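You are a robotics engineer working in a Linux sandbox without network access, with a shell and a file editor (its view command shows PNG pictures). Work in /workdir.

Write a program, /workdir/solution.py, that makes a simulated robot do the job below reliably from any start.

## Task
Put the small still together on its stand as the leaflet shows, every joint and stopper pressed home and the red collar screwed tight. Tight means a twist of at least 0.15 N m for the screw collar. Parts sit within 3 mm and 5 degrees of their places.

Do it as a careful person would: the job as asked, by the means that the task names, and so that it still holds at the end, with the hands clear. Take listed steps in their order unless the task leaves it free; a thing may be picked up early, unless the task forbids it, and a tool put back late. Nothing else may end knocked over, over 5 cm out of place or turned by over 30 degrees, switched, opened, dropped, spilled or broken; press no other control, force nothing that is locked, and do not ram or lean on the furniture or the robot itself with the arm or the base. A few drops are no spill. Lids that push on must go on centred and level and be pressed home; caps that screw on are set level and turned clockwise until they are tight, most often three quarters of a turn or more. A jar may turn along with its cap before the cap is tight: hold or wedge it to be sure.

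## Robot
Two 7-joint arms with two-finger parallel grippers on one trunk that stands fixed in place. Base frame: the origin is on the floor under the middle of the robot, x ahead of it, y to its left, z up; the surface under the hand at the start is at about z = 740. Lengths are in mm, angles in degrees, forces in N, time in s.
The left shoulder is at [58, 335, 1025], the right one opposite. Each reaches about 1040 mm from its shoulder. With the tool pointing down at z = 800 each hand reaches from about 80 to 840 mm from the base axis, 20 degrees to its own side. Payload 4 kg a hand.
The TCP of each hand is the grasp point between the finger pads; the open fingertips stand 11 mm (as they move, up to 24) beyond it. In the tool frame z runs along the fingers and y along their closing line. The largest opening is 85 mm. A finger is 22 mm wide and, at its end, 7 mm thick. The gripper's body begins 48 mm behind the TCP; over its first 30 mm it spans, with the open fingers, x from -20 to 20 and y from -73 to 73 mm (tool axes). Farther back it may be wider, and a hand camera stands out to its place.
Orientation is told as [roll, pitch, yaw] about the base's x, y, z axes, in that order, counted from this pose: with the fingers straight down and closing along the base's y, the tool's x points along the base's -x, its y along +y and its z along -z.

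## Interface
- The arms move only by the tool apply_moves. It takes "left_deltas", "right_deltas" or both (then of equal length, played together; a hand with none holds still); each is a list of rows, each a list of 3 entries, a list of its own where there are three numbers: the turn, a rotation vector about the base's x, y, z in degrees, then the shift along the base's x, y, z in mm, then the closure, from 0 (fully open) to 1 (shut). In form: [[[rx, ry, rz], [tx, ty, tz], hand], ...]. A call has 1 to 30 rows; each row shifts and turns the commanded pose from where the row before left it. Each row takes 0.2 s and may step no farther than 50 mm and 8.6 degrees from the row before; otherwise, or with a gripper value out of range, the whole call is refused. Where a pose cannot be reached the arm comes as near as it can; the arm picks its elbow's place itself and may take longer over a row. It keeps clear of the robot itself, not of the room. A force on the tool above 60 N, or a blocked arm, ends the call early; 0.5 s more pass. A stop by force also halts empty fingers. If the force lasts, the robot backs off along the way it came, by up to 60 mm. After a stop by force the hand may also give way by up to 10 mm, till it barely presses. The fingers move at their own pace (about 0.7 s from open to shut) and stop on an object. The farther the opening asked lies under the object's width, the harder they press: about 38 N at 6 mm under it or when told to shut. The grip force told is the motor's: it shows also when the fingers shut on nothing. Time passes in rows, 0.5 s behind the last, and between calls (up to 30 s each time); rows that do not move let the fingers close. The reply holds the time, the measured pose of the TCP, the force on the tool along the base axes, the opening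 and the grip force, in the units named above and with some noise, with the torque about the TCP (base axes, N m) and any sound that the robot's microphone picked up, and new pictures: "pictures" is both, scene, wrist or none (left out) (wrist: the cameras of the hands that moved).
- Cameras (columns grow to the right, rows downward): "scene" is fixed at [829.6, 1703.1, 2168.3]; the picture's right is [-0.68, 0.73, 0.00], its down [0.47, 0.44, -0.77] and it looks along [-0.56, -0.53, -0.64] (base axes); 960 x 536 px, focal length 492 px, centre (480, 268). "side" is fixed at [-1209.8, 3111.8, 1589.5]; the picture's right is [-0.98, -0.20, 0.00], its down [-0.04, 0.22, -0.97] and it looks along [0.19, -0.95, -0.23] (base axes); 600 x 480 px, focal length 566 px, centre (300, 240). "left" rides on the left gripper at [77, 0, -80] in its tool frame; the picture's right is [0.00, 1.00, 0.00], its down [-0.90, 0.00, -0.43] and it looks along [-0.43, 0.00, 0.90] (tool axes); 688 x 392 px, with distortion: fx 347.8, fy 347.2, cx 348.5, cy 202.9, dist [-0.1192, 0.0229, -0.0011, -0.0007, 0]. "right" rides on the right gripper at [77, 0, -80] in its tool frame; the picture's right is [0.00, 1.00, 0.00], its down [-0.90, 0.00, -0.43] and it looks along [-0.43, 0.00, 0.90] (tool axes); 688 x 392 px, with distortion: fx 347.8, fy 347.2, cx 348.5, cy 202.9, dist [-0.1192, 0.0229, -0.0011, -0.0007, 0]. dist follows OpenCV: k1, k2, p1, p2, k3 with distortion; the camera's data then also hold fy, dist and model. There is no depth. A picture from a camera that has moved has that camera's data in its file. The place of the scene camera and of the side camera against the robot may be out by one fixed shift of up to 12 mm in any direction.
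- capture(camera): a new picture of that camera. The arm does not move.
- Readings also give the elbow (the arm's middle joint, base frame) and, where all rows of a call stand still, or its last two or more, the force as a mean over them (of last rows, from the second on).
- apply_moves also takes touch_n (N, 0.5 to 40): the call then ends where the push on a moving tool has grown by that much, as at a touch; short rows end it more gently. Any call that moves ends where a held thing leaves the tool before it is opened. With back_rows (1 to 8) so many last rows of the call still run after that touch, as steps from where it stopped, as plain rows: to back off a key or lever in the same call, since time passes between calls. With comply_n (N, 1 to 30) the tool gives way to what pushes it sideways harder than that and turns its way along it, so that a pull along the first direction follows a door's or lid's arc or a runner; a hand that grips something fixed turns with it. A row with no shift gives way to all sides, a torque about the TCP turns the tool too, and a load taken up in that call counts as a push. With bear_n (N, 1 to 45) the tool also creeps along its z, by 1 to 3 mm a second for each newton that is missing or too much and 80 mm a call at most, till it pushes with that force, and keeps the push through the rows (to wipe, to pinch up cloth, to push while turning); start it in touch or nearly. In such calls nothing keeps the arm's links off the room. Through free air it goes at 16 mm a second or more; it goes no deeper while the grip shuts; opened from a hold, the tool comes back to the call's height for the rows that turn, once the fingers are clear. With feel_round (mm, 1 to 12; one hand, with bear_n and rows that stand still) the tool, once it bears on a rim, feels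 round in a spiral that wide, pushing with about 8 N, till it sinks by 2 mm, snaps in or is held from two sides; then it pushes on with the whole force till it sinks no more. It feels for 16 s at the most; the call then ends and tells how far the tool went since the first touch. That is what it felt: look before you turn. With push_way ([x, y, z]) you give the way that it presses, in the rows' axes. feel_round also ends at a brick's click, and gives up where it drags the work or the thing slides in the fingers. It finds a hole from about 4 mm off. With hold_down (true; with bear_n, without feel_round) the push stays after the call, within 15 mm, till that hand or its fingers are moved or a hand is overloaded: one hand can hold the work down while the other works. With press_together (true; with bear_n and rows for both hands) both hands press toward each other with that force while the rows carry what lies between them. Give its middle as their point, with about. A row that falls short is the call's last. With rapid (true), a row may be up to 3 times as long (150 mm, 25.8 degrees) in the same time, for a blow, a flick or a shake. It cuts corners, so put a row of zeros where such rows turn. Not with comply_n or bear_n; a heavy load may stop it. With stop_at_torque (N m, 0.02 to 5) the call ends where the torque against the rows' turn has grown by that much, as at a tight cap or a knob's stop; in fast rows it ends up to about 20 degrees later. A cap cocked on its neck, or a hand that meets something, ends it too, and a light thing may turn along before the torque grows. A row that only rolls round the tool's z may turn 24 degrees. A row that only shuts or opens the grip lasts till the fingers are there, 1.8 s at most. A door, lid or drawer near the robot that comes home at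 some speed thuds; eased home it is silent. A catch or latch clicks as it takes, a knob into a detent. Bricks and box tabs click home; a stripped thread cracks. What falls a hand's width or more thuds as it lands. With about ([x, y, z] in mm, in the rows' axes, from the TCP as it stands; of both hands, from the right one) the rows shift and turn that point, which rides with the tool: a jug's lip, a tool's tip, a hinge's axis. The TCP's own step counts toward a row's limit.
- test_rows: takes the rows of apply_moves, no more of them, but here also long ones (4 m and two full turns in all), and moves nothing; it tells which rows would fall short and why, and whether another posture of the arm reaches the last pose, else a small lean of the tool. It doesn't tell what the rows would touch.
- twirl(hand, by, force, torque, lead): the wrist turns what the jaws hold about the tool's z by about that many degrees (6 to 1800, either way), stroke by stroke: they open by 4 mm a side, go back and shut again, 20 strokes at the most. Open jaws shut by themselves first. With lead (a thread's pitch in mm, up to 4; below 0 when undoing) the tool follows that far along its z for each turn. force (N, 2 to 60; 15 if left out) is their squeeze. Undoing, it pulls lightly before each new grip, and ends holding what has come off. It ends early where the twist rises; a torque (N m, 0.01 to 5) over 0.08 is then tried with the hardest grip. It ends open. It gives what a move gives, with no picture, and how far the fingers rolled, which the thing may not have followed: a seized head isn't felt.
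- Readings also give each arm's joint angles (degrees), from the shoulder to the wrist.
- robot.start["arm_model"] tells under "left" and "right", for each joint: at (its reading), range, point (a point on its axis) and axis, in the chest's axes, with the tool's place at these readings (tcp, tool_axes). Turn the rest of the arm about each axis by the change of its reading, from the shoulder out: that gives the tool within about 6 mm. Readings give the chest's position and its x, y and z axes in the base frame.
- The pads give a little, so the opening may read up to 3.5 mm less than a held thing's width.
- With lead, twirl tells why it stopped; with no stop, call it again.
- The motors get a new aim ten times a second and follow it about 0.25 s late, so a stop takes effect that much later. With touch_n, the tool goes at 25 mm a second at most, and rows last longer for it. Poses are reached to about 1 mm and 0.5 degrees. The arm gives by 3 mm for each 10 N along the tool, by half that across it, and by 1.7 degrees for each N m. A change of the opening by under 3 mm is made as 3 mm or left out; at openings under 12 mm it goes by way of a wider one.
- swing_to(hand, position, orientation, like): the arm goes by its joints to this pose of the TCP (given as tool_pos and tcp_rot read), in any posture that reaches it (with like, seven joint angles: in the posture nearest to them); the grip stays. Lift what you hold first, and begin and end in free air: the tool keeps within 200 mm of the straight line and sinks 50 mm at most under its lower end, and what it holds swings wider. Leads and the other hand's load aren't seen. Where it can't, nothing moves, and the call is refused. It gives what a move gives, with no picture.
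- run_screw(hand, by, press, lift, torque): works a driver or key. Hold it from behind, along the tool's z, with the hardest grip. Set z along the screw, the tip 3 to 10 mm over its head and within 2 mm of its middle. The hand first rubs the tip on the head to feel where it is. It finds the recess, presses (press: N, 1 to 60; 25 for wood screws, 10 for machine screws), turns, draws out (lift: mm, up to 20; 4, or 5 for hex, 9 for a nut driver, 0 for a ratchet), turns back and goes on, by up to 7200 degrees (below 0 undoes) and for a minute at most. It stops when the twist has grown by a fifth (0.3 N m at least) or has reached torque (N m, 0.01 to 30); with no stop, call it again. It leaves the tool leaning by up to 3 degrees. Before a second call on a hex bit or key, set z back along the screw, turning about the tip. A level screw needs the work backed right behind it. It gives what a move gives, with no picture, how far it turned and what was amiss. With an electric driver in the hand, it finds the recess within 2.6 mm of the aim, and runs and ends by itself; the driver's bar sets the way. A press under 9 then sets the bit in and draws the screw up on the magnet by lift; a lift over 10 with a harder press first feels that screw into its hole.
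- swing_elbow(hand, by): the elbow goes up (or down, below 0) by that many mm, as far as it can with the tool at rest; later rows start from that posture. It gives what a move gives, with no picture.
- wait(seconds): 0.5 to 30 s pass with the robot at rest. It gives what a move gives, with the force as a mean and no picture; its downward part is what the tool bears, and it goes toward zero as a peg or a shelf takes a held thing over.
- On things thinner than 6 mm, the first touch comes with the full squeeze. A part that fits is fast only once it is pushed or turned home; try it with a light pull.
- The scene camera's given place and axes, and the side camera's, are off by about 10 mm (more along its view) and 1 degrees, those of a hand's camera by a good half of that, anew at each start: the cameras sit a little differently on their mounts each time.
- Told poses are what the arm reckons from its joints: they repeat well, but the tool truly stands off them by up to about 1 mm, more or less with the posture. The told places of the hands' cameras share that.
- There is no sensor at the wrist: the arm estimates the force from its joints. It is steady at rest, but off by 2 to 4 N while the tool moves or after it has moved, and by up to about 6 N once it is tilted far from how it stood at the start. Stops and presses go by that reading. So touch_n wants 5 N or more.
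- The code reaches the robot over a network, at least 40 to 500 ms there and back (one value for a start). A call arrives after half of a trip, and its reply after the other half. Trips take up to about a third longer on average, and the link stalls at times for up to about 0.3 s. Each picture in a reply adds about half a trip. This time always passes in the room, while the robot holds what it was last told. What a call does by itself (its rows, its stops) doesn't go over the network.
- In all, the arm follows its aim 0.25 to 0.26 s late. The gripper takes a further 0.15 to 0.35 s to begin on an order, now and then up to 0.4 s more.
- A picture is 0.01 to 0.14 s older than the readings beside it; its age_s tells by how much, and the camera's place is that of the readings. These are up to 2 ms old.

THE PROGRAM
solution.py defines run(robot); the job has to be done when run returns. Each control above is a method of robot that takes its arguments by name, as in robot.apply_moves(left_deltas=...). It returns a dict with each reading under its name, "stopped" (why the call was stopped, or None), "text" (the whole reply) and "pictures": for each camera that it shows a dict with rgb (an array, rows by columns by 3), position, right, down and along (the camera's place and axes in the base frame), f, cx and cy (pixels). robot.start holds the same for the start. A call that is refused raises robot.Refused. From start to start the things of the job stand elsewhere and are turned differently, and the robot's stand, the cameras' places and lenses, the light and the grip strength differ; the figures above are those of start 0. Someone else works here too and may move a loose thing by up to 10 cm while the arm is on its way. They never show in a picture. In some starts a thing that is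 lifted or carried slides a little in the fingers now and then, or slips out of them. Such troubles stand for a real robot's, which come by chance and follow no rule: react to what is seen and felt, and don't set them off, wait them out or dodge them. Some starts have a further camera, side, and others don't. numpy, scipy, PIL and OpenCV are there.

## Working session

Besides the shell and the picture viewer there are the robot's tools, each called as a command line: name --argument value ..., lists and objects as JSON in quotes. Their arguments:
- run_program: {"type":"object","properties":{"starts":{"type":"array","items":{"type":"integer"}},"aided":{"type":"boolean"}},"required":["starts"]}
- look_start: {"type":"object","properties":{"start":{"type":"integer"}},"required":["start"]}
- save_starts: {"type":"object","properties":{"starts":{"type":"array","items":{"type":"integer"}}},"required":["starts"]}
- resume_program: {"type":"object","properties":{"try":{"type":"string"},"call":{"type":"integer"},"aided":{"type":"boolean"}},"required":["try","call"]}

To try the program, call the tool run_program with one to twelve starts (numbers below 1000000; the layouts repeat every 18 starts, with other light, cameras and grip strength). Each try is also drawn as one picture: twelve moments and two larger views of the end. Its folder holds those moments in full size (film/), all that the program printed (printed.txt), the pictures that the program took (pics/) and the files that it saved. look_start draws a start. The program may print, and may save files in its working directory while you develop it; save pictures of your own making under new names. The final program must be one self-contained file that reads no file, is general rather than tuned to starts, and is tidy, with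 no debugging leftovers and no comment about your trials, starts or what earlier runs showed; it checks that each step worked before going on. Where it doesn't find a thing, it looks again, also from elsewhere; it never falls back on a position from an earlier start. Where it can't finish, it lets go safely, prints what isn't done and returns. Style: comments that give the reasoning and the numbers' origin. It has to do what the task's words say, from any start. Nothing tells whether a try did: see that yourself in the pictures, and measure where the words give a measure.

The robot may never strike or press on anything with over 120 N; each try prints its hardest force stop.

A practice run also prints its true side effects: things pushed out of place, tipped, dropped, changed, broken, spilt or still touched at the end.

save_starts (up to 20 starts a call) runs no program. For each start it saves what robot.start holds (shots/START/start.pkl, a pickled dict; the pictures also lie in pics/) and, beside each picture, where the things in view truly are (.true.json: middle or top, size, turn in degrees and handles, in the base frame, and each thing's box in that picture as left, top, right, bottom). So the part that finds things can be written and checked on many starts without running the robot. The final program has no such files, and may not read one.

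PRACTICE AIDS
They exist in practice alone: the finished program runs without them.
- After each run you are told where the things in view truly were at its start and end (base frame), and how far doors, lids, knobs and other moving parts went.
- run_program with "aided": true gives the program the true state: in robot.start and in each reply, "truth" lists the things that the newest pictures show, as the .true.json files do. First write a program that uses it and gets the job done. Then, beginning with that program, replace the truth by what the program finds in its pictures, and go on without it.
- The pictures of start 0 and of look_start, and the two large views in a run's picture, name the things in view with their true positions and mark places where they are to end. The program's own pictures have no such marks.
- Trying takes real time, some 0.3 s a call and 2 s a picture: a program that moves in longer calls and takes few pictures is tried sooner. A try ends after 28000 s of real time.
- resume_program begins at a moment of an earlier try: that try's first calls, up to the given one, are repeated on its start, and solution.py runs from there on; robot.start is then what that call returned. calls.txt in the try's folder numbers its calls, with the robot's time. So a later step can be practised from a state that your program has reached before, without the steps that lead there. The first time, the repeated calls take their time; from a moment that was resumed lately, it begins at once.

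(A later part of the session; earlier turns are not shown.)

```bash
cd /workdir && wc -l src/*.py && cat src/a_head.py src/b_kin.py src/c_shapes.py src/d_things.py
```

```text
    86 src/a_head.py
    91 src/b_kin.py
   188 src/c_shapes.py
   164 src/d_things.py
   374 src/e_vision.py
   283 src/f_motion.py
   206 src/g_plan.py
   259 src/h_bench.py
   635 src/i_job.py
  2286 total
"""Builds the small still of the leaflet on its stand.

Lengths are in mm, forces in N, angles in degrees. A pose is a 4 x 4 matrix in the base frame.
"""
import contextlib
import itertools
from dataclasses import dataclass, replace

import cv2
import numpy as np
from scipy.linalg import block_diag
from scipy.spatial.transform import Rotation

X, Y, Z = np.eye(3)
NONE = np.zeros(3)
SIDES = ("left", "right")


# ---------------------------------------------------------------- poses

def unit(v):
    v = np.asarray(v, float)
    return v / np.maximum(np.linalg.norm(v, axis=-1, keepdims=True), 1e-12)


def turn(rotvec):
    """Rotation matrices of rotation vectors."""
    v = np.asarray(rotvec, float)
    return Rotation.from_rotvec(v.reshape(-1, 3), degrees=True).as_matrix().reshape(v.shape + (3,))


def turn_of(R):
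    """Rotation vectors of rotation matrices."""
    R = np.asarray(R, float)
    return Rotation.from_matrix(R.reshape(-1, 3, 3)).as_rotvec(degrees=True).reshape(R.shape[:-1])


def pose(R=np.eye(3), p=(0.0, 0.0, 0.0)):
    R, p = np.asarray(R, float), np.asarray(p, float)
    T = np.zeros(np.broadcast_shapes(R.shape[:-2], p.shape[:-1]) + (4, 4))
    T[..., :3, :3], T[..., :3, 3], T[..., 3, 3] = R, p, 1.0
    return T


def spin(angle, axis=Z):
    return pose(turn(np.multiply.outer(angle, axis)))


def shifted(T, by):
    return pose(p=by) @ T


def inverse(T):
    R = np.swapaxes(T[..., :3, :3], -1, -2)
    return pose(R, -np.einsum("...ij,...j->...i", R, T[..., :3, 3]))


def carry(T, points):
    """Points (n x 3) moved by one pose or by each of many."""
    return np.asarray(points, float) @ np.swapaxes(T[..., :3, :3], -1, -2) + T[..., None, :3, 3]


def frame(z, x):
    """The rotation whose z is along z and whose x is as near to x as can be."""
    z = unit(z)
    y = unit(np.cross(z, x))
    return np.stack(np.broadcast_arrays(np.cross(y, z), y, z), -1)


def angle_between(a, b):
    return np.degrees(np.arccos(np.clip(np.sum(unit(a) * unit(b), -1), -1, 1)))


def wrap(angle):
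    return (np.asarray(angle) + 180.0) % 360.0 - 180.0


def heading(v):
    return np.degrees(np.arctan2(v[..., 1], v[..., 0]))


def level(angle):
    """The level unit vector with that heading."""
    a = np.radians(angle)
    return np.stack([np.cos(a), np.sin(a), 0 * a], -1)


# ---------------------------------------------------------------- arm kinematics

TOOL_DOWN = np.diag([-1.0, 1.0, -1.0])  # the tool's axes where roll, pitch and yaw read zero


def told_pose(reply, side):
    R = Rotation.from_euler("xyz", reply[side + "_tcp_rot"], degrees=True).as_matrix()
    return pose(R @ TOOL_DOWN, reply[side + "_tool_pos"])


def told_angles(T):
    """Roll, pitch and yaw of a tool pose, in a way that also holds at a pitch of 90 degrees."""
    R = T[:3, :3] @ TOOL_DOWN
    yaw = heading(R[:, 0])
    R = turn(-yaw * Z) @ R
    return [float(angle) for angle in (*np.degrees(np.arctan2([-R[1, 2], -R[2, 0]], [R[1, 1], R[0, 0]])), yaw)]


def axis_turn(axis, angle):
    K = np.cross(np.eye(3), axis)
    a = np.radians(angle)[..., None, None]
    return np.eye(3) + np.sin(a) * K + (1 - np.cos(a)) * (K @ K)


class Kinematics:
    """One arm as robot.start tells it, turned back to where all joints read zero (straight up)."""

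    def __init__(self, start, side):
        model = start["arm_model"][side]
        self.low, self.high = np.array(model["range"], float).T
        T = pose(np.array(start["chest axes"]).T, start["chest position"])
        self.points, self.axes = np.zeros((7, 3)), np.zeros((7, 3))
        for j, (point, axis, at) in enumerate(zip(model["point"], unit(model["axis"]), model["at"])):
            self.points[j], self.axes[j] = carry(T, [point])[0], T[:3, :3] @ axis
            R = turn(-at * axis)
            T = T @ pose(R, point - R @ point)
        self.tool = T @ pose(frame(model["tool_axes"][2], model["tool_axes"][0]), model["tcp"])
        self.shoulder = np.append(self.points[0, :2], self.points[1, 2])
        self.upper, self.fore, self.wrist = np.diff([*self.points[[1, 3, 5], 2], self.tool[2, 3]])
        self.signs = np.sign(self.axes.sum(1))

    def forward(self, q):
        """Tool poses, and a point on and the direction of every joint's axis."""
        R, t, points, axes = np.eye(3), np.zeros(q.shape[:-1] + (3,)), [], []
        for j in range(7):
            points.append(t + R @ self.points[j])
            R = R @ axis_turn(self.axes[j], q[..., j])
            t = points[-1] - R @ self.points[j]
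            axes.append(R @ self.axes[j])
        return pose(R, t) @ self.tool, np.stack(points, -2), np.stack(axes, -2)

    def follow(self, q, T, rounds=4):
        """Joint angles near q that reach T (damped Newton steps), and whether they do."""
        for i in range(rounds + 1):
            now, points, axes = self.forward(q)
            # Turns count at a lever of 300 mm, about the hand's length.
            miss = np.concatenate([T[..., :3, 3] - now[..., :3, 3],
                                   300 * np.radians(turn_of(T[..., :3, :3] @ np.swapaxes(now[..., :3, :3], -1, -2)))], -1)
            if i == rounds:
                return q, (np.linalg.norm(miss, axis=-1) < 1.0) & (self.slack(q) > 0)
            J = np.concatenate([np.cross(axes, now[..., None, :3, 3] - points), 300 * axes], -1)
            step = J @ np.linalg.solve(np.swapaxes(J, -1, -2) @ J + 16 * np.eye(6), miss[..., None])
            q = q + np.degrees(step[..., 0])

    def slack(self, q):
        """How far the nearest joint is from its end; a nearly straight elbow counts as an end."""
        return np.minimum(np.minimum(q - self.low, self.high - q).min(-1), q[..., 3] - 10)

    def postures(self, T, swivel, flip):
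        """Closed-form joint angles with the elbow turned by swivel from its highest place and the wrist
        bent to the side flip (+1 or -1). Offsets of up to 12 mm in the arm are left to follow()."""
        to_wrist = T[..., :3, 3] - self.wrist * T[..., :3, 2] - self.shoulder
        d = np.linalg.norm(to_wrist, axis=-1, keepdims=True)
        u = to_wrist / d
        along = (self.upper ** 2 - self.fore ** 2 + d ** 2) / (2 * d)
        out = np.sqrt(np.maximum(self.upper ** 2 - along ** 2, 1.0))
        up = unit(Z - u * u[..., 2:])
        s = np.radians(swivel)[..., None]
        elbow = along * u + out * (np.cos(s) * up + np.sin(s) * np.cross(u, up))
        R3 = frame(elbow, to_wrist - elbow)
        bend = angle_between(elbow, to_wrist - elbow)
        R7 = np.swapaxes(R3 @ axis_turn(Y, bend), -1, -2) @ T[..., :3, :3] @ self.tool[:3, :3].T

        def zyz(R, side):
            return [np.degrees(np.arctan2(side * R[..., 1, 2], side * R[..., 0, 2])),
                    side * np.degrees(np.arccos(np.clip(R[..., 2, 2], -1, 1))),
                    np.degrees(np.arctan2(side * R[..., 2, 1], -side * R[..., 2, 0]))]
        q = np.stack(np.broadcast_arrays(*zyz(R3, 1), bend, *zyz(R7, flip)), -1) * self.signs
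        return q, (d[..., 0] < self.upper + self.fore) & (self.slack(q) > 0)



# ---------------------------------------------------------------- solids and shapes

class Solids:
    """Boxes and cylinders (round about their z), each with a pose and three half sizes."""

    def __init__(self, T=np.zeros((0, 4, 4)), half=np.zeros((0, 3)), round_=np.zeros(0, bool)):
        self.T, self.half, self.round = T, half, round_

    @staticmethod
    def box(low, high):
        low, high = np.array(low, float), np.array(high, float)
        return Solids(pose(p=(low + high) / 2)[None], np.abs(high - low)[None] / 2, np.array([False]))

    @staticmethod
    def cylinder(a, b, r):
        a, b = np.array(a, float), np.array(b, float)
        T = pose(frame(b - a, [0.8, 0.6, 0.01]), (a + b) / 2)
        return Solids(T[None], np.array([[r, r, np.linalg.norm(b - a) / 2]]), np.array([True]))

    @staticmethod
    def union(many):
        many = [Solids(), *many]
        return Solids(*(np.concatenate([getattr(s, key) for s in many]) for key in ("T", "half", "round")))

    def at(self, T):
        return Solids(T @ self.T, self.half, self.round)

    def each(self, keep):
        return Solids(self.T[keep], self.half[keep], self.round[keep])

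    def distance(self, points, far=1e4):
        """Signed distance from each point to the nearest solid, counted up to far."""
        flat = np.reshape(points, (-1, 3))
        best = np.full(len(flat), float(far))
        if len(flat):
            spread = np.einsum("mij,mj->mi", np.abs(self.T[:, :3, :3]), self.half) + far
            near = (self.T[:, :3, 3] + spread > flat.min(0)) & (self.T[:, :3, 3] - spread < flat.max(0))
            for m in np.flatnonzero(near.all(1)):
                x, y, z = np.abs(self.T[m, :3, :3].T @ (flat - self.T[m, :3, 3]).T)
                hx, hy, hz = self.half[m]
                over = [np.sqrt(x * x + y * y) - hx, z - hz] if self.round[m] else [x - hx, y - hy, z - hz]
                outside = np.sqrt(sum(np.maximum(o, 0) ** 2 for o in over))
                best = np.minimum(best, outside + np.minimum(np.maximum.reduce(over), 0))
        return best.reshape(np.shape(points)[:-1])

    def cross(self, a, b, grow=0.0):
        """Whether the straight line from each a to its b runs through a solid."""
        hit = np.zeros(np.broadcast_shapes(np.shape(a), np.shape(b))[:-1], bool)
        for T, half, round_ in zip(self.T, self.half + grow, self.round):
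            p, d = (a - T[:3, 3]) @ T[:3, :3], (b - a) @ T[:3, :3] + 1e-9
            first, last = -p / d - half / np.abs(d), -p / d + half / np.abs(d)
            first, last = np.maximum(first.max(-1), 0), np.minimum(last.min(-1), 1)
            inside = first < last
            if round_:
                nearest = np.clip(-np.sum((p * d)[..., :2], -1) / np.sum((d * d)[..., :2], -1), first, last)
                inside &= np.linalg.norm((p + nearest[..., None] * d)[..., :2], axis=-1) < half[0]
            hit |= inside
        return hit


# A colour is the red, green and blue of the thing against those of the grey table, in logarithms and
# without their mean; white and black have no hue.
HUES = {"blue": (-0.68, -0.06, 0.73), "yellow": (0.52, 0.28, -0.81), "brown": (0.67, 0.06, -0.73),
        "red": (0.81, -0.35, -0.46), "green": (-0.69, 0.72, -0.03), "purple": (0.23, -0.79, 0.56),
        "copper": (0.71, 0.0, -0.71)}
COLOURS = [*HUES, "white", "black"]
# The mix of the three channels in which the edge of such a colour falls off most clearly.
MIXES = {**HUES, "copper": (0.3, -0.2, -0.9), "brown": (1.3, 0.1, -1.4), "white": (0.58,) * 3, "black": (-0.58,) * 3}


# An edge shows where it is part of the outline, or wherever its face is seen, or in both cases.
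OUTLINE, FACE, BOTH = range(3)


@dataclass
class Rod:
    """A round piece of a part from a to b, in the part's frame; without a colour it is clear glass.
    rim is the colour in which its top face stands out, bore the radius of the hole in that face."""
    a: np.ndarray
    b: np.ndarray
    ra: float
    rb: float
    colour: str = None
    rim: str = None
    bore: float = 0.0


def rod(z0, z1, r, colour=None, x=0.0, foot=None, **top):
    """An upright rod; foot is its lower radius where it tapers."""
    return Rod(np.array([x, 0.0, z0]), np.array([x, 0.0, z1]), foot or r, r, colour, **top)


def tube(a, b, r, colour=None):
    return Rod(np.array(a, float), np.array(b, float), r, r, colour)


class Shape:
    """What is known of a rigid thing: its solids, the edges that a camera can see on it, and probes
    (points that show a known colour, or lack it, from every side). Edges come in groups, one to a piece."""

    def __init__(self, rods=(), boxes=(), probes=()):
        self.rods, self.corners, self.flanks, self.probes, self.groups = rods, [], [], list(probes), 0
        each = [Solids.cylinder(r.a, r.b, max(r.ra, r.rb)) for r in rods]
        self.solids = Solids.union([*each, *boxes])
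        self.opaque = Solids.union([*(Solids.cylinder(r.a, r.b, min(r.ra, r.rb)) for r in rods if r.colour), *boxes])
        self.hull, beside = np.zeros((0, 3)), []
        for r, solid in zip(rods, each):
            axis, length = solid.T[0, :3, 2], 2 * solid.half[0, 2]
            around = level(np.arange(0, 360, 15)) @ solid.T[0, :3, :3].T
            self.hull = np.concatenate([self.hull, r.a + r.ra * around, r.b + r.rb * around])
            if r.colour:
                self.circle(r.a, -axis, r.ra, r.colour, OUTLINE)
                self.circle(r.b, axis, r.rb, r.colour, BOTH if r.colour == "white" and r.bore else OUTLINE)
                count = max(2, min(10, round(length / 3)))
                for t, side in itertools.product((np.arange(count) + 0.75) / (count + 0.5), (1, -1)):
                    self.flanks.append([*(r.a + t * (r.b - r.a)), *axis, r.ra + t * (r.rb - r.ra),
                                        (r.rb - r.ra) / length, side, COLOURS.index(r.colour), self.groups])
                self.probes += [(r.a + t * (r.b - r.a) + (min(r.ra, r.rb) - 2) * v, r.colour)
                                for t in (0.96 if r.bore else 0.8, 0.3) for v in around[::6]]
                beside += [(p, r.colour) for p in (*(r.b + (r.rb + 8) * around[::6]), r.a - 9 * axis, r.b + 9 * axis)]
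            elif r.rim:
                self.circle(r.b, axis, r.rb, r.rim, FACE)
                self.probes += [(r.b + (r.rb + r.bore) / 2 * v, r.rim) for v in around[::3]]
                beside += [(p, r.rim) for p in r.b + (r.rb + 8) * around[::6]]
            if r.bore:
                self.circle(r.b, axis, -r.bore, r.rim or r.colour, FACE)
            self.groups += bool(r.colour or r.rim)
        self.probes += [(p, "not " + colour) for p, colour in beside if self.opaque.distance(p) > 5]
        self.marks = np.array([end for r in rods for end in (r.a, r.b)] or [(0, 100, 0), (0, -100, 0)])
        self.core = np.array([r.a + t * (r.b - r.a) for r in rods for t in (0.2, 0.5, 0.8)] or [NONE])
        self.middle = (self.hull.min(0) + self.hull.max(0)) / 2 if len(rods) else np.zeros(3)

    def corner(self, point, face, side, colour, kind):
        """A point on the edge between two faces with these normals."""
        self.corners.append([*point, *face, *side, kind, COLOURS.index(colour), self.groups])

    def circle(self, centre, face, radius, colour, kind):
        """A radius below zero makes it the edge of a hole."""
        count = 4 * max(2, min(8, round(abs(radius) / 2.2)))
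        for v in level((np.arange(count) + 0.5) * 360 / count) @ frame(face, [0.8, 0.6, 0.01]).T:
            self.corner(centre + abs(radius) * v, face, np.sign(radius) * v, colour, kind)

    def line(self, a, b, face, side, colour, count):
        for point in np.linspace(a, b, count):
            self.corner(point, face, side, colour, FACE)
        self.groups += 1

    def band(self, low, high, radius, colour):
        """A ring painted round the z axis."""
        for v, (z, side) in itertools.product(level(np.arange(0, 360, 12.0)), ((low, -Z), (high, Z))):
            self.corner(radius * v + z * Z, v, side, colour, FACE)
        self.groups += 1

    def slab(self, half_x, half_y, z, edge, colour):
        """The four edges of a level top face."""
        for sx, sy in ((1, 0), (-1, 0), (0, 1), (0, -1)):
            middle, run = np.array([sx * half_x, sy * half_y, z]), np.array([sy * (half_x - 6), sx * (half_y - 6), 0])
            self.line(middle - run, middle + run, Z, (sx, sy, 0), edge, round(np.linalg.norm(run) / 6))
        self.probes += [((sx * (half_x - 5), sy * (half_y - 5), z), colour)
                        for sx, sy in itertools.product((-1, 1), (-1, -0.5, 0, 0.5, 1))]

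    def outline(self, eye):
        """For each eye (n x 3, in the shape's frame): the edge points, the way out of the shape across
        the line of sight at each, whether it shows, its colour and its group."""
        eye = eye[:, None]
        c = np.array(self.corners).reshape(-1, 12)
        point, face, side, kind = c[:, :3], c[:, 3:6], c[:, 6:9], c[:, 9]
        sight = unit(eye - point)
        on_face, on_side = np.sum(sight * face, -1), np.sum(sight * side, -1)
        shows = (kind != OUTLINE) & (on_face > 0.35) | (kind != FACE) & (on_face * on_side < 0)
        way = unit(np.abs(on_face)[..., None] * side - (np.sign(on_face) * on_side)[..., None] * face)

        f = np.array(self.flanks).reshape(-1, 11)
        centre, axis, radius, slope, hand = f[:, :3], f[:, 3:6], f[:, 6:7], f[:, 7:8], f[:, 8:9]
        height = np.sum((eye - centre) * axis, -1, keepdims=True)
        toward = eye - centre - height * axis
        cos = (radius + slope * height) / (np.linalg.norm(toward, axis=-1, keepdims=True) + 1e-9)
        out = cos * unit(toward) + hand * np.sqrt(np.maximum(1 - cos ** 2, 0)) * np.cross(axis, unit(toward))

        points = np.concatenate([np.broadcast_to(point, way.shape), centre + radius * out], 1)
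        ways = np.concatenate([way, unit(out - slope * axis)], 1)
        shows = np.concatenate([shows, np.abs(cos[..., 0]) < 0.9], 1)
        # An outline with more of the same thing right behind it has no contrast.
        behind = np.concatenate([np.where(kind == OUTLINE, 40.0, 0.0), np.full(len(f), 40.0)])[:, None]
        shows &= ~self.opaque.cross(points + 0.3 * ways - behind * unit(eye - points), eye, grow=-0.3)
        return points, ways, shows, *np.concatenate([c[:, 10:], f[:, 9:]]).astype(int).T


# ---------------------------------------------------------------- the things of the job
# Sizes are measured on the parts. A part's frame has its origin at the middle of its lower end and
# its z upward as it sits in the still; x points to its side branch, where it has one.

def cone(z=0.0, x=0.0):
    return rod(z, z + 21, 9.3, "white", x, foot=8.0)


def socket(top, x=0.0, length=22.0, r=12.3):
    return rod(top - length, top, r, "white", x, bore=r - 2.4)


TABLE = 740.0  # told by the task
SPAN = 120.0  # between the two pegs, and so between the bridge's legs
PARTS = {
    "heating block": Shape([rod(0, 40, 28.3, rim="white", bore=22)]),
    "cork mat": Shape([rod(0, 8, 28.8, "brown", bore=8.5)]),
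    "flask": Shape([rod(0, 52, 20), rod(52, 61, 16), socket(82)]),
    "cooling block": Shape([rod(0, 38, 25.8, "blue", rim="white", bore=17.5)]),
    "column": Shape([cone(), rod(21, 28, 16.5), rod(28, 130, 11.5), socket(151)]),
    "receiver": Shape([rod(0, 44, 16), socket(68)]),
    "gauze": Shape([rod(0, 88, 6.8, "copper")]),
    "adaptor": Shape([cone(), rod(21, 40, 12), socket(61), tube((10, 0, 28), (44, 0, 28), 5),
                      rod(22, 39, 10, x=45), socket(56, x=45, length=17, r=10.2)]),
    "sleeve": Shape([rod(0, 65, 21.9, "yellow", rim="white", bore=14.7)]),
    "condenser": Shape([cone(), rod(21, 88, 16), socket(109), *(tube((16, 0, z), (29.7, 0, z), 3.6, "green") for z in (32.4, 75))],
                       probes=[((0, 0, z), "blue") for z in range(35, 80, 6)]),
    "drying tube": Shape([rod(0, 16, 7.2, "white", foot=6.3), rod(16, 55, 11), rod(20, 50, 9.2, "brown"), rod(55, 69, 9)]),
    "bridge": Shape([cone(), rod(21, 40, 12), socket(60, length=20), tube((10, 0, 29), (110, 0, 49), 6),
                     cone(7, SPAN), rod(28, 67, 12, x=SPAN), rod(67, 80, 9, x=SPAN)]),
    "plug": Shape([rod(0.5, 10, 4.8, "green"), rod(10, 21.8, 8.8, "green")]),
    "bush": Shape([rod(0, 14, 6.3, "white", bore=3.3)]),
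    "stopper": Shape([rod(0, 17, 6.9, "purple", foot=5.9), rod(17, 30.8, 11.5, "purple")]),
    "collar": Shape([rod(0, 21, 13, "red", rim="white", bore=4.2)]),
    "thermometer": Shape([rod(0, 46, 3), rod(46, 56, 7, "black"), rod(56, 103, 2.7, "white")]),
}
PARTS["flask"].band(39.5, 43.5, 20, "red")  # this tells it from the receiver
HOT_TIP = np.array([SPAN, 0, 7])  # the end of the bridge's cone for the column
SQUAT = ("heating block", "cork mat", "cooling block")  # too wide to lie on their sides
BRANCHED = ("adaptor", "condenser", "bridge")  # all others are round about their z
# Tilt and roll of the rests that are not plain: on both ends, on a branch, on a thicker end.
RESTS = {"adaptor": [(29, 0), (90, 87), (90, -87)], "bridge": [(3, 0), (90, 90), (90, -90)], "column": [(92, 0)],
         "condenser": [(90, roll) for roll in (66, -66, 85, -85)], "stopper": [(72, 0)]}
IN_RACK = {"gauze": 4.0, "thermometer": 4.0, "bush": 26.0, "collar": 26.0}  # their lower ends above the table

# The stand and the racks have their origin on the table under their middle and their length along y.
STAND_TOP, RACK_TOP = 20.5, 26.0
STAND = Shape(boxes=[Solids.box((-50, -125, 0), (50, 125, STAND_TOP)), Solids.box((-12, -146, 0), (12, 146, 9)),
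                     *(Solids.cylinder((0, y, 0), (0, y, 37), 8) for y in (SPAN / 2, -SPAN / 2))])
STAND.circle(np.array([0, SPAN / 2, STAND_TOP]), Z, -36, "white", FACE)
STAND.slab(49.75, 124.5, STAND_TOP, "white", "white")
STAND.probes += [((x * s, y * t, STAND_TOP), "not white") for x, y in ((68, 90), (36, 142)) for s in (1, -1) for t in (1, -1)]


def rack(half_x, half_y):
    shape = Shape(boxes=[Solids.box((-half_x, -half_y, 0), (half_x, half_y, RACK_TOP))])
    shape.slab(half_x + 0.1, half_y + 0.1, RACK_TOP, "white", "brown")
    shape.probes += [((0, s * (half_y + 15), RACK_TOP), "not brown") for s in (1, -1)]
    shape.probes += [((s * (half_x + 15), y, RACK_TOP), "not brown") for s in (1, -1) for y in (-80, 80)]
    return shape


LONG_RACK, WIDE_RACK = rack(28, 140), rack(58, 125)

# The leaflet's origin is the middle of its lower edge; it leans away from the robot.
LEAN = turn([0, 28.8, 0])
LEAFLET = Shape(boxes=[Solids.box((0, -210, 0), (8, 210, 298)).at(pose(LEAN)), Solids.box((0, -210, -5), (195, 210, 2)),
                       Solids.box((60, -180, 0), (195, 180, 110))])
LEAFLET.line((0, -200, 0), (0, 200, 0), -LEAN[:, 0], -LEAN[:, 2], "white", 24)
for _y in (-210, 210):
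    LEAFLET.line(LEAN @ (0, _y, 10), LEAN @ (0, _y, 150), -LEAN[:, 0], np.sign(_y) * Y, "white", 10)
LEAFLET.probes += [(LEAN @ (0, y, z), "white") for y in (-204, -100, 0, 100, 204) for z in (6, 60)]
LEAFLET.probes += [((-6, y, 0), "not white") for y in (-190, -100, 0, 100, 190)]
LEAFLET.probes += [((10, y, 20), "not white") for y in (-220, 220)]
FIXTURES = {"stand": STAND, "leaflet": LEAFLET, "wide rack": WIDE_RACK, "long rack": LONG_RACK}
SHAPES = {**FIXTURES, **PARTS}

# The pieces by which a part may be held, as numbers of its rods; and for a grasp of a short part from
# end to end, the heights of its ends and the radius of the smaller one.
HANDLES = {"heating block": [0], "cork mat": [0], "flask": [0, 2], "cooling block": [0], "column": [0, 2, 3],
           "receiver": [0, 1], "gauze": [0], "adaptor": [0, 2, 5], "sleeve": [0], "condenser": [0, 1, 2],
           "drying tube": [1, 3], "bridge": [2, 3, 5], "plug": [1], "bush": [0], "stopper": [1], "collar": [0],
           "thermometer": [1, 2]}
ENDS = {"plug": (0.5, 21.8, 4.8), "stopper": (0, 30.8, 5.9), "bush": (0, 14, 6.3), "drying tube": (0, 69, 6.3),
        "adaptor": (0, 61, 8), "collar": (0, 21, 9), "cork mat": (0, 8, 28), "heating block": (0, 40, 28),
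        "cooling block": (0, 38, 25)}


# How far under a part's width the fingers are sent: the foam and the rubber give 1 mm for 4 and for
# 9 N and have to stay round; all other parts get the full squeeze.
SQUEEZE = {**dict.fromkeys(PARTS, 15.0), "sleeve": 4.5, "bush": 3.5}
PLAY = ("stand", "heating block", "cork mat", "cooling block", "gauze", "sleeve")  # not centred by a joint


@dataclass
class Step:
    """The part goes straight down onto or into its base, till its origin is at seat in the base's frame."""
    name: str
    base: str
    seat: tuple
    depth: float  # how far the two overlap then
    press: float = 0.0  # the push that sends a joint or stopper home
    yaw: float = None  # the heading of a branched part's x
    short: float = 0.0  # how far above its seat the fingers have to let go of it


# The leaflet's order. A ground joint snaps home at about 16 N.
STEPS = [
    Step("heating block", "stand", (0, SPAN / 2, STAND_TOP + 1.5), 15),
    Step("cork mat", "stand", (0, -SPAN / 2, STAND_TOP + 1.5), 15),
    Step("flask", "heating block", (0, 0, 14), 26),
    Step("cooling block", "stand", (0, -SPAN / 2, STAND_TOP + 9.5), 7),
    Step("column", "flask", (0, 0, 61), 21, press=25),
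    Step("receiver", "cooling block", (0, 0, 14), 24),
    Step("gauze", "column", (0, 0, 28.5), 122.5, short=46),
    Step("adaptor", "receiver", (0, 0, 47), 21, press=25, yaw=-90),
    Step("sleeve", "column", (0, 0, 28), 123),
    Step("condenser", "adaptor", (0, 0, 40), 21, press=25, yaw=0),
    Step("drying tube", "adaptor", (45, 0, 40), 16, press=25),
    Step("bridge", "condenser", (0, 0, 88.5), 21, press=25, yaw=90),
    Step("plug", "drying tube", (0, 0, 59), 10, press=25),
    Step("bush", "bridge", (SPAN, 0, 75), 5),
    Step("stopper", "bridge", (0, 0, 43), 17, press=25),
    Step("collar", "bridge", (SPAN, 0, 70.3), 19, short=7.5),
    Step("thermometer", "collar", (0, 0, -27), 48),
]


# ---------------------------------------------------------------- the hand

OPEN = 85.0
CAMERA = pose(frame([-0.4305, 0, 0.9026], Y), [77, 0, -80])  # the told place of a hand's camera


def fingertip(gap):
    """How far the fingertips stand beyond the TCP: a 57.5 mm link carries them from 11 to 24 mm."""
    return np.sqrt(57.5 ** 2 - (gap / 2 - 5.5) ** 2) - 33.0


def hand_solids(gap):
    tip, solids = fingertip(gap), []
    for s in (1, -1):
        y = s * gap / 2
        solids += [Solids.box((-11, y, tip - 38), (11, y + s * 7.5, tip)),
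                   Solids.box((-8, y, tip - 50), (8, y + s * 14, tip - 5)),
                   Solids.box((-20, y, tip - 62), (20, y + s * 18, tip - 37)),
                   Solids.box((-14, y, tip - 85), (14, y + s * 32, tip - 42)),
                   Solids.box((-20, s * 8, -80), (20, y + s * 14, tip - 58))]
    return Solids.union([*solids, Solids.cylinder((0, 0, -330), (0, 0, -70), 46)])


def finger_shape(gap):
    """The dark outline of the pads and the light strips on their sides, as the hand's camera sees them."""
    tip, shape = fingertip(gap), Shape()
    for s in (1, -1):
        y = s * gap / 2
        shape.line((-7, y, tip), (7, y, tip), -s * Y, Z, "black", 5)
        shape.line((-11, y, tip - 28), (-11, y, tip - 5), -s * Y, -X, "black", 7)
        shape.line((11, y + s * 1.5, tip - 34), (11, y + s * 1.5, tip - 5), X, -s * Y, "white", 7)
        shape.line((11, y + s * 6.6, tip - 34), (11, y + s * 6.6, tip - 12), X, s * Y, "white", 6)
        shape.line((11, y + s * 3, tip - 37.5), (11, y + s * 6, tip - 37.5), X, -Z, "white", 3)
    return shape
```

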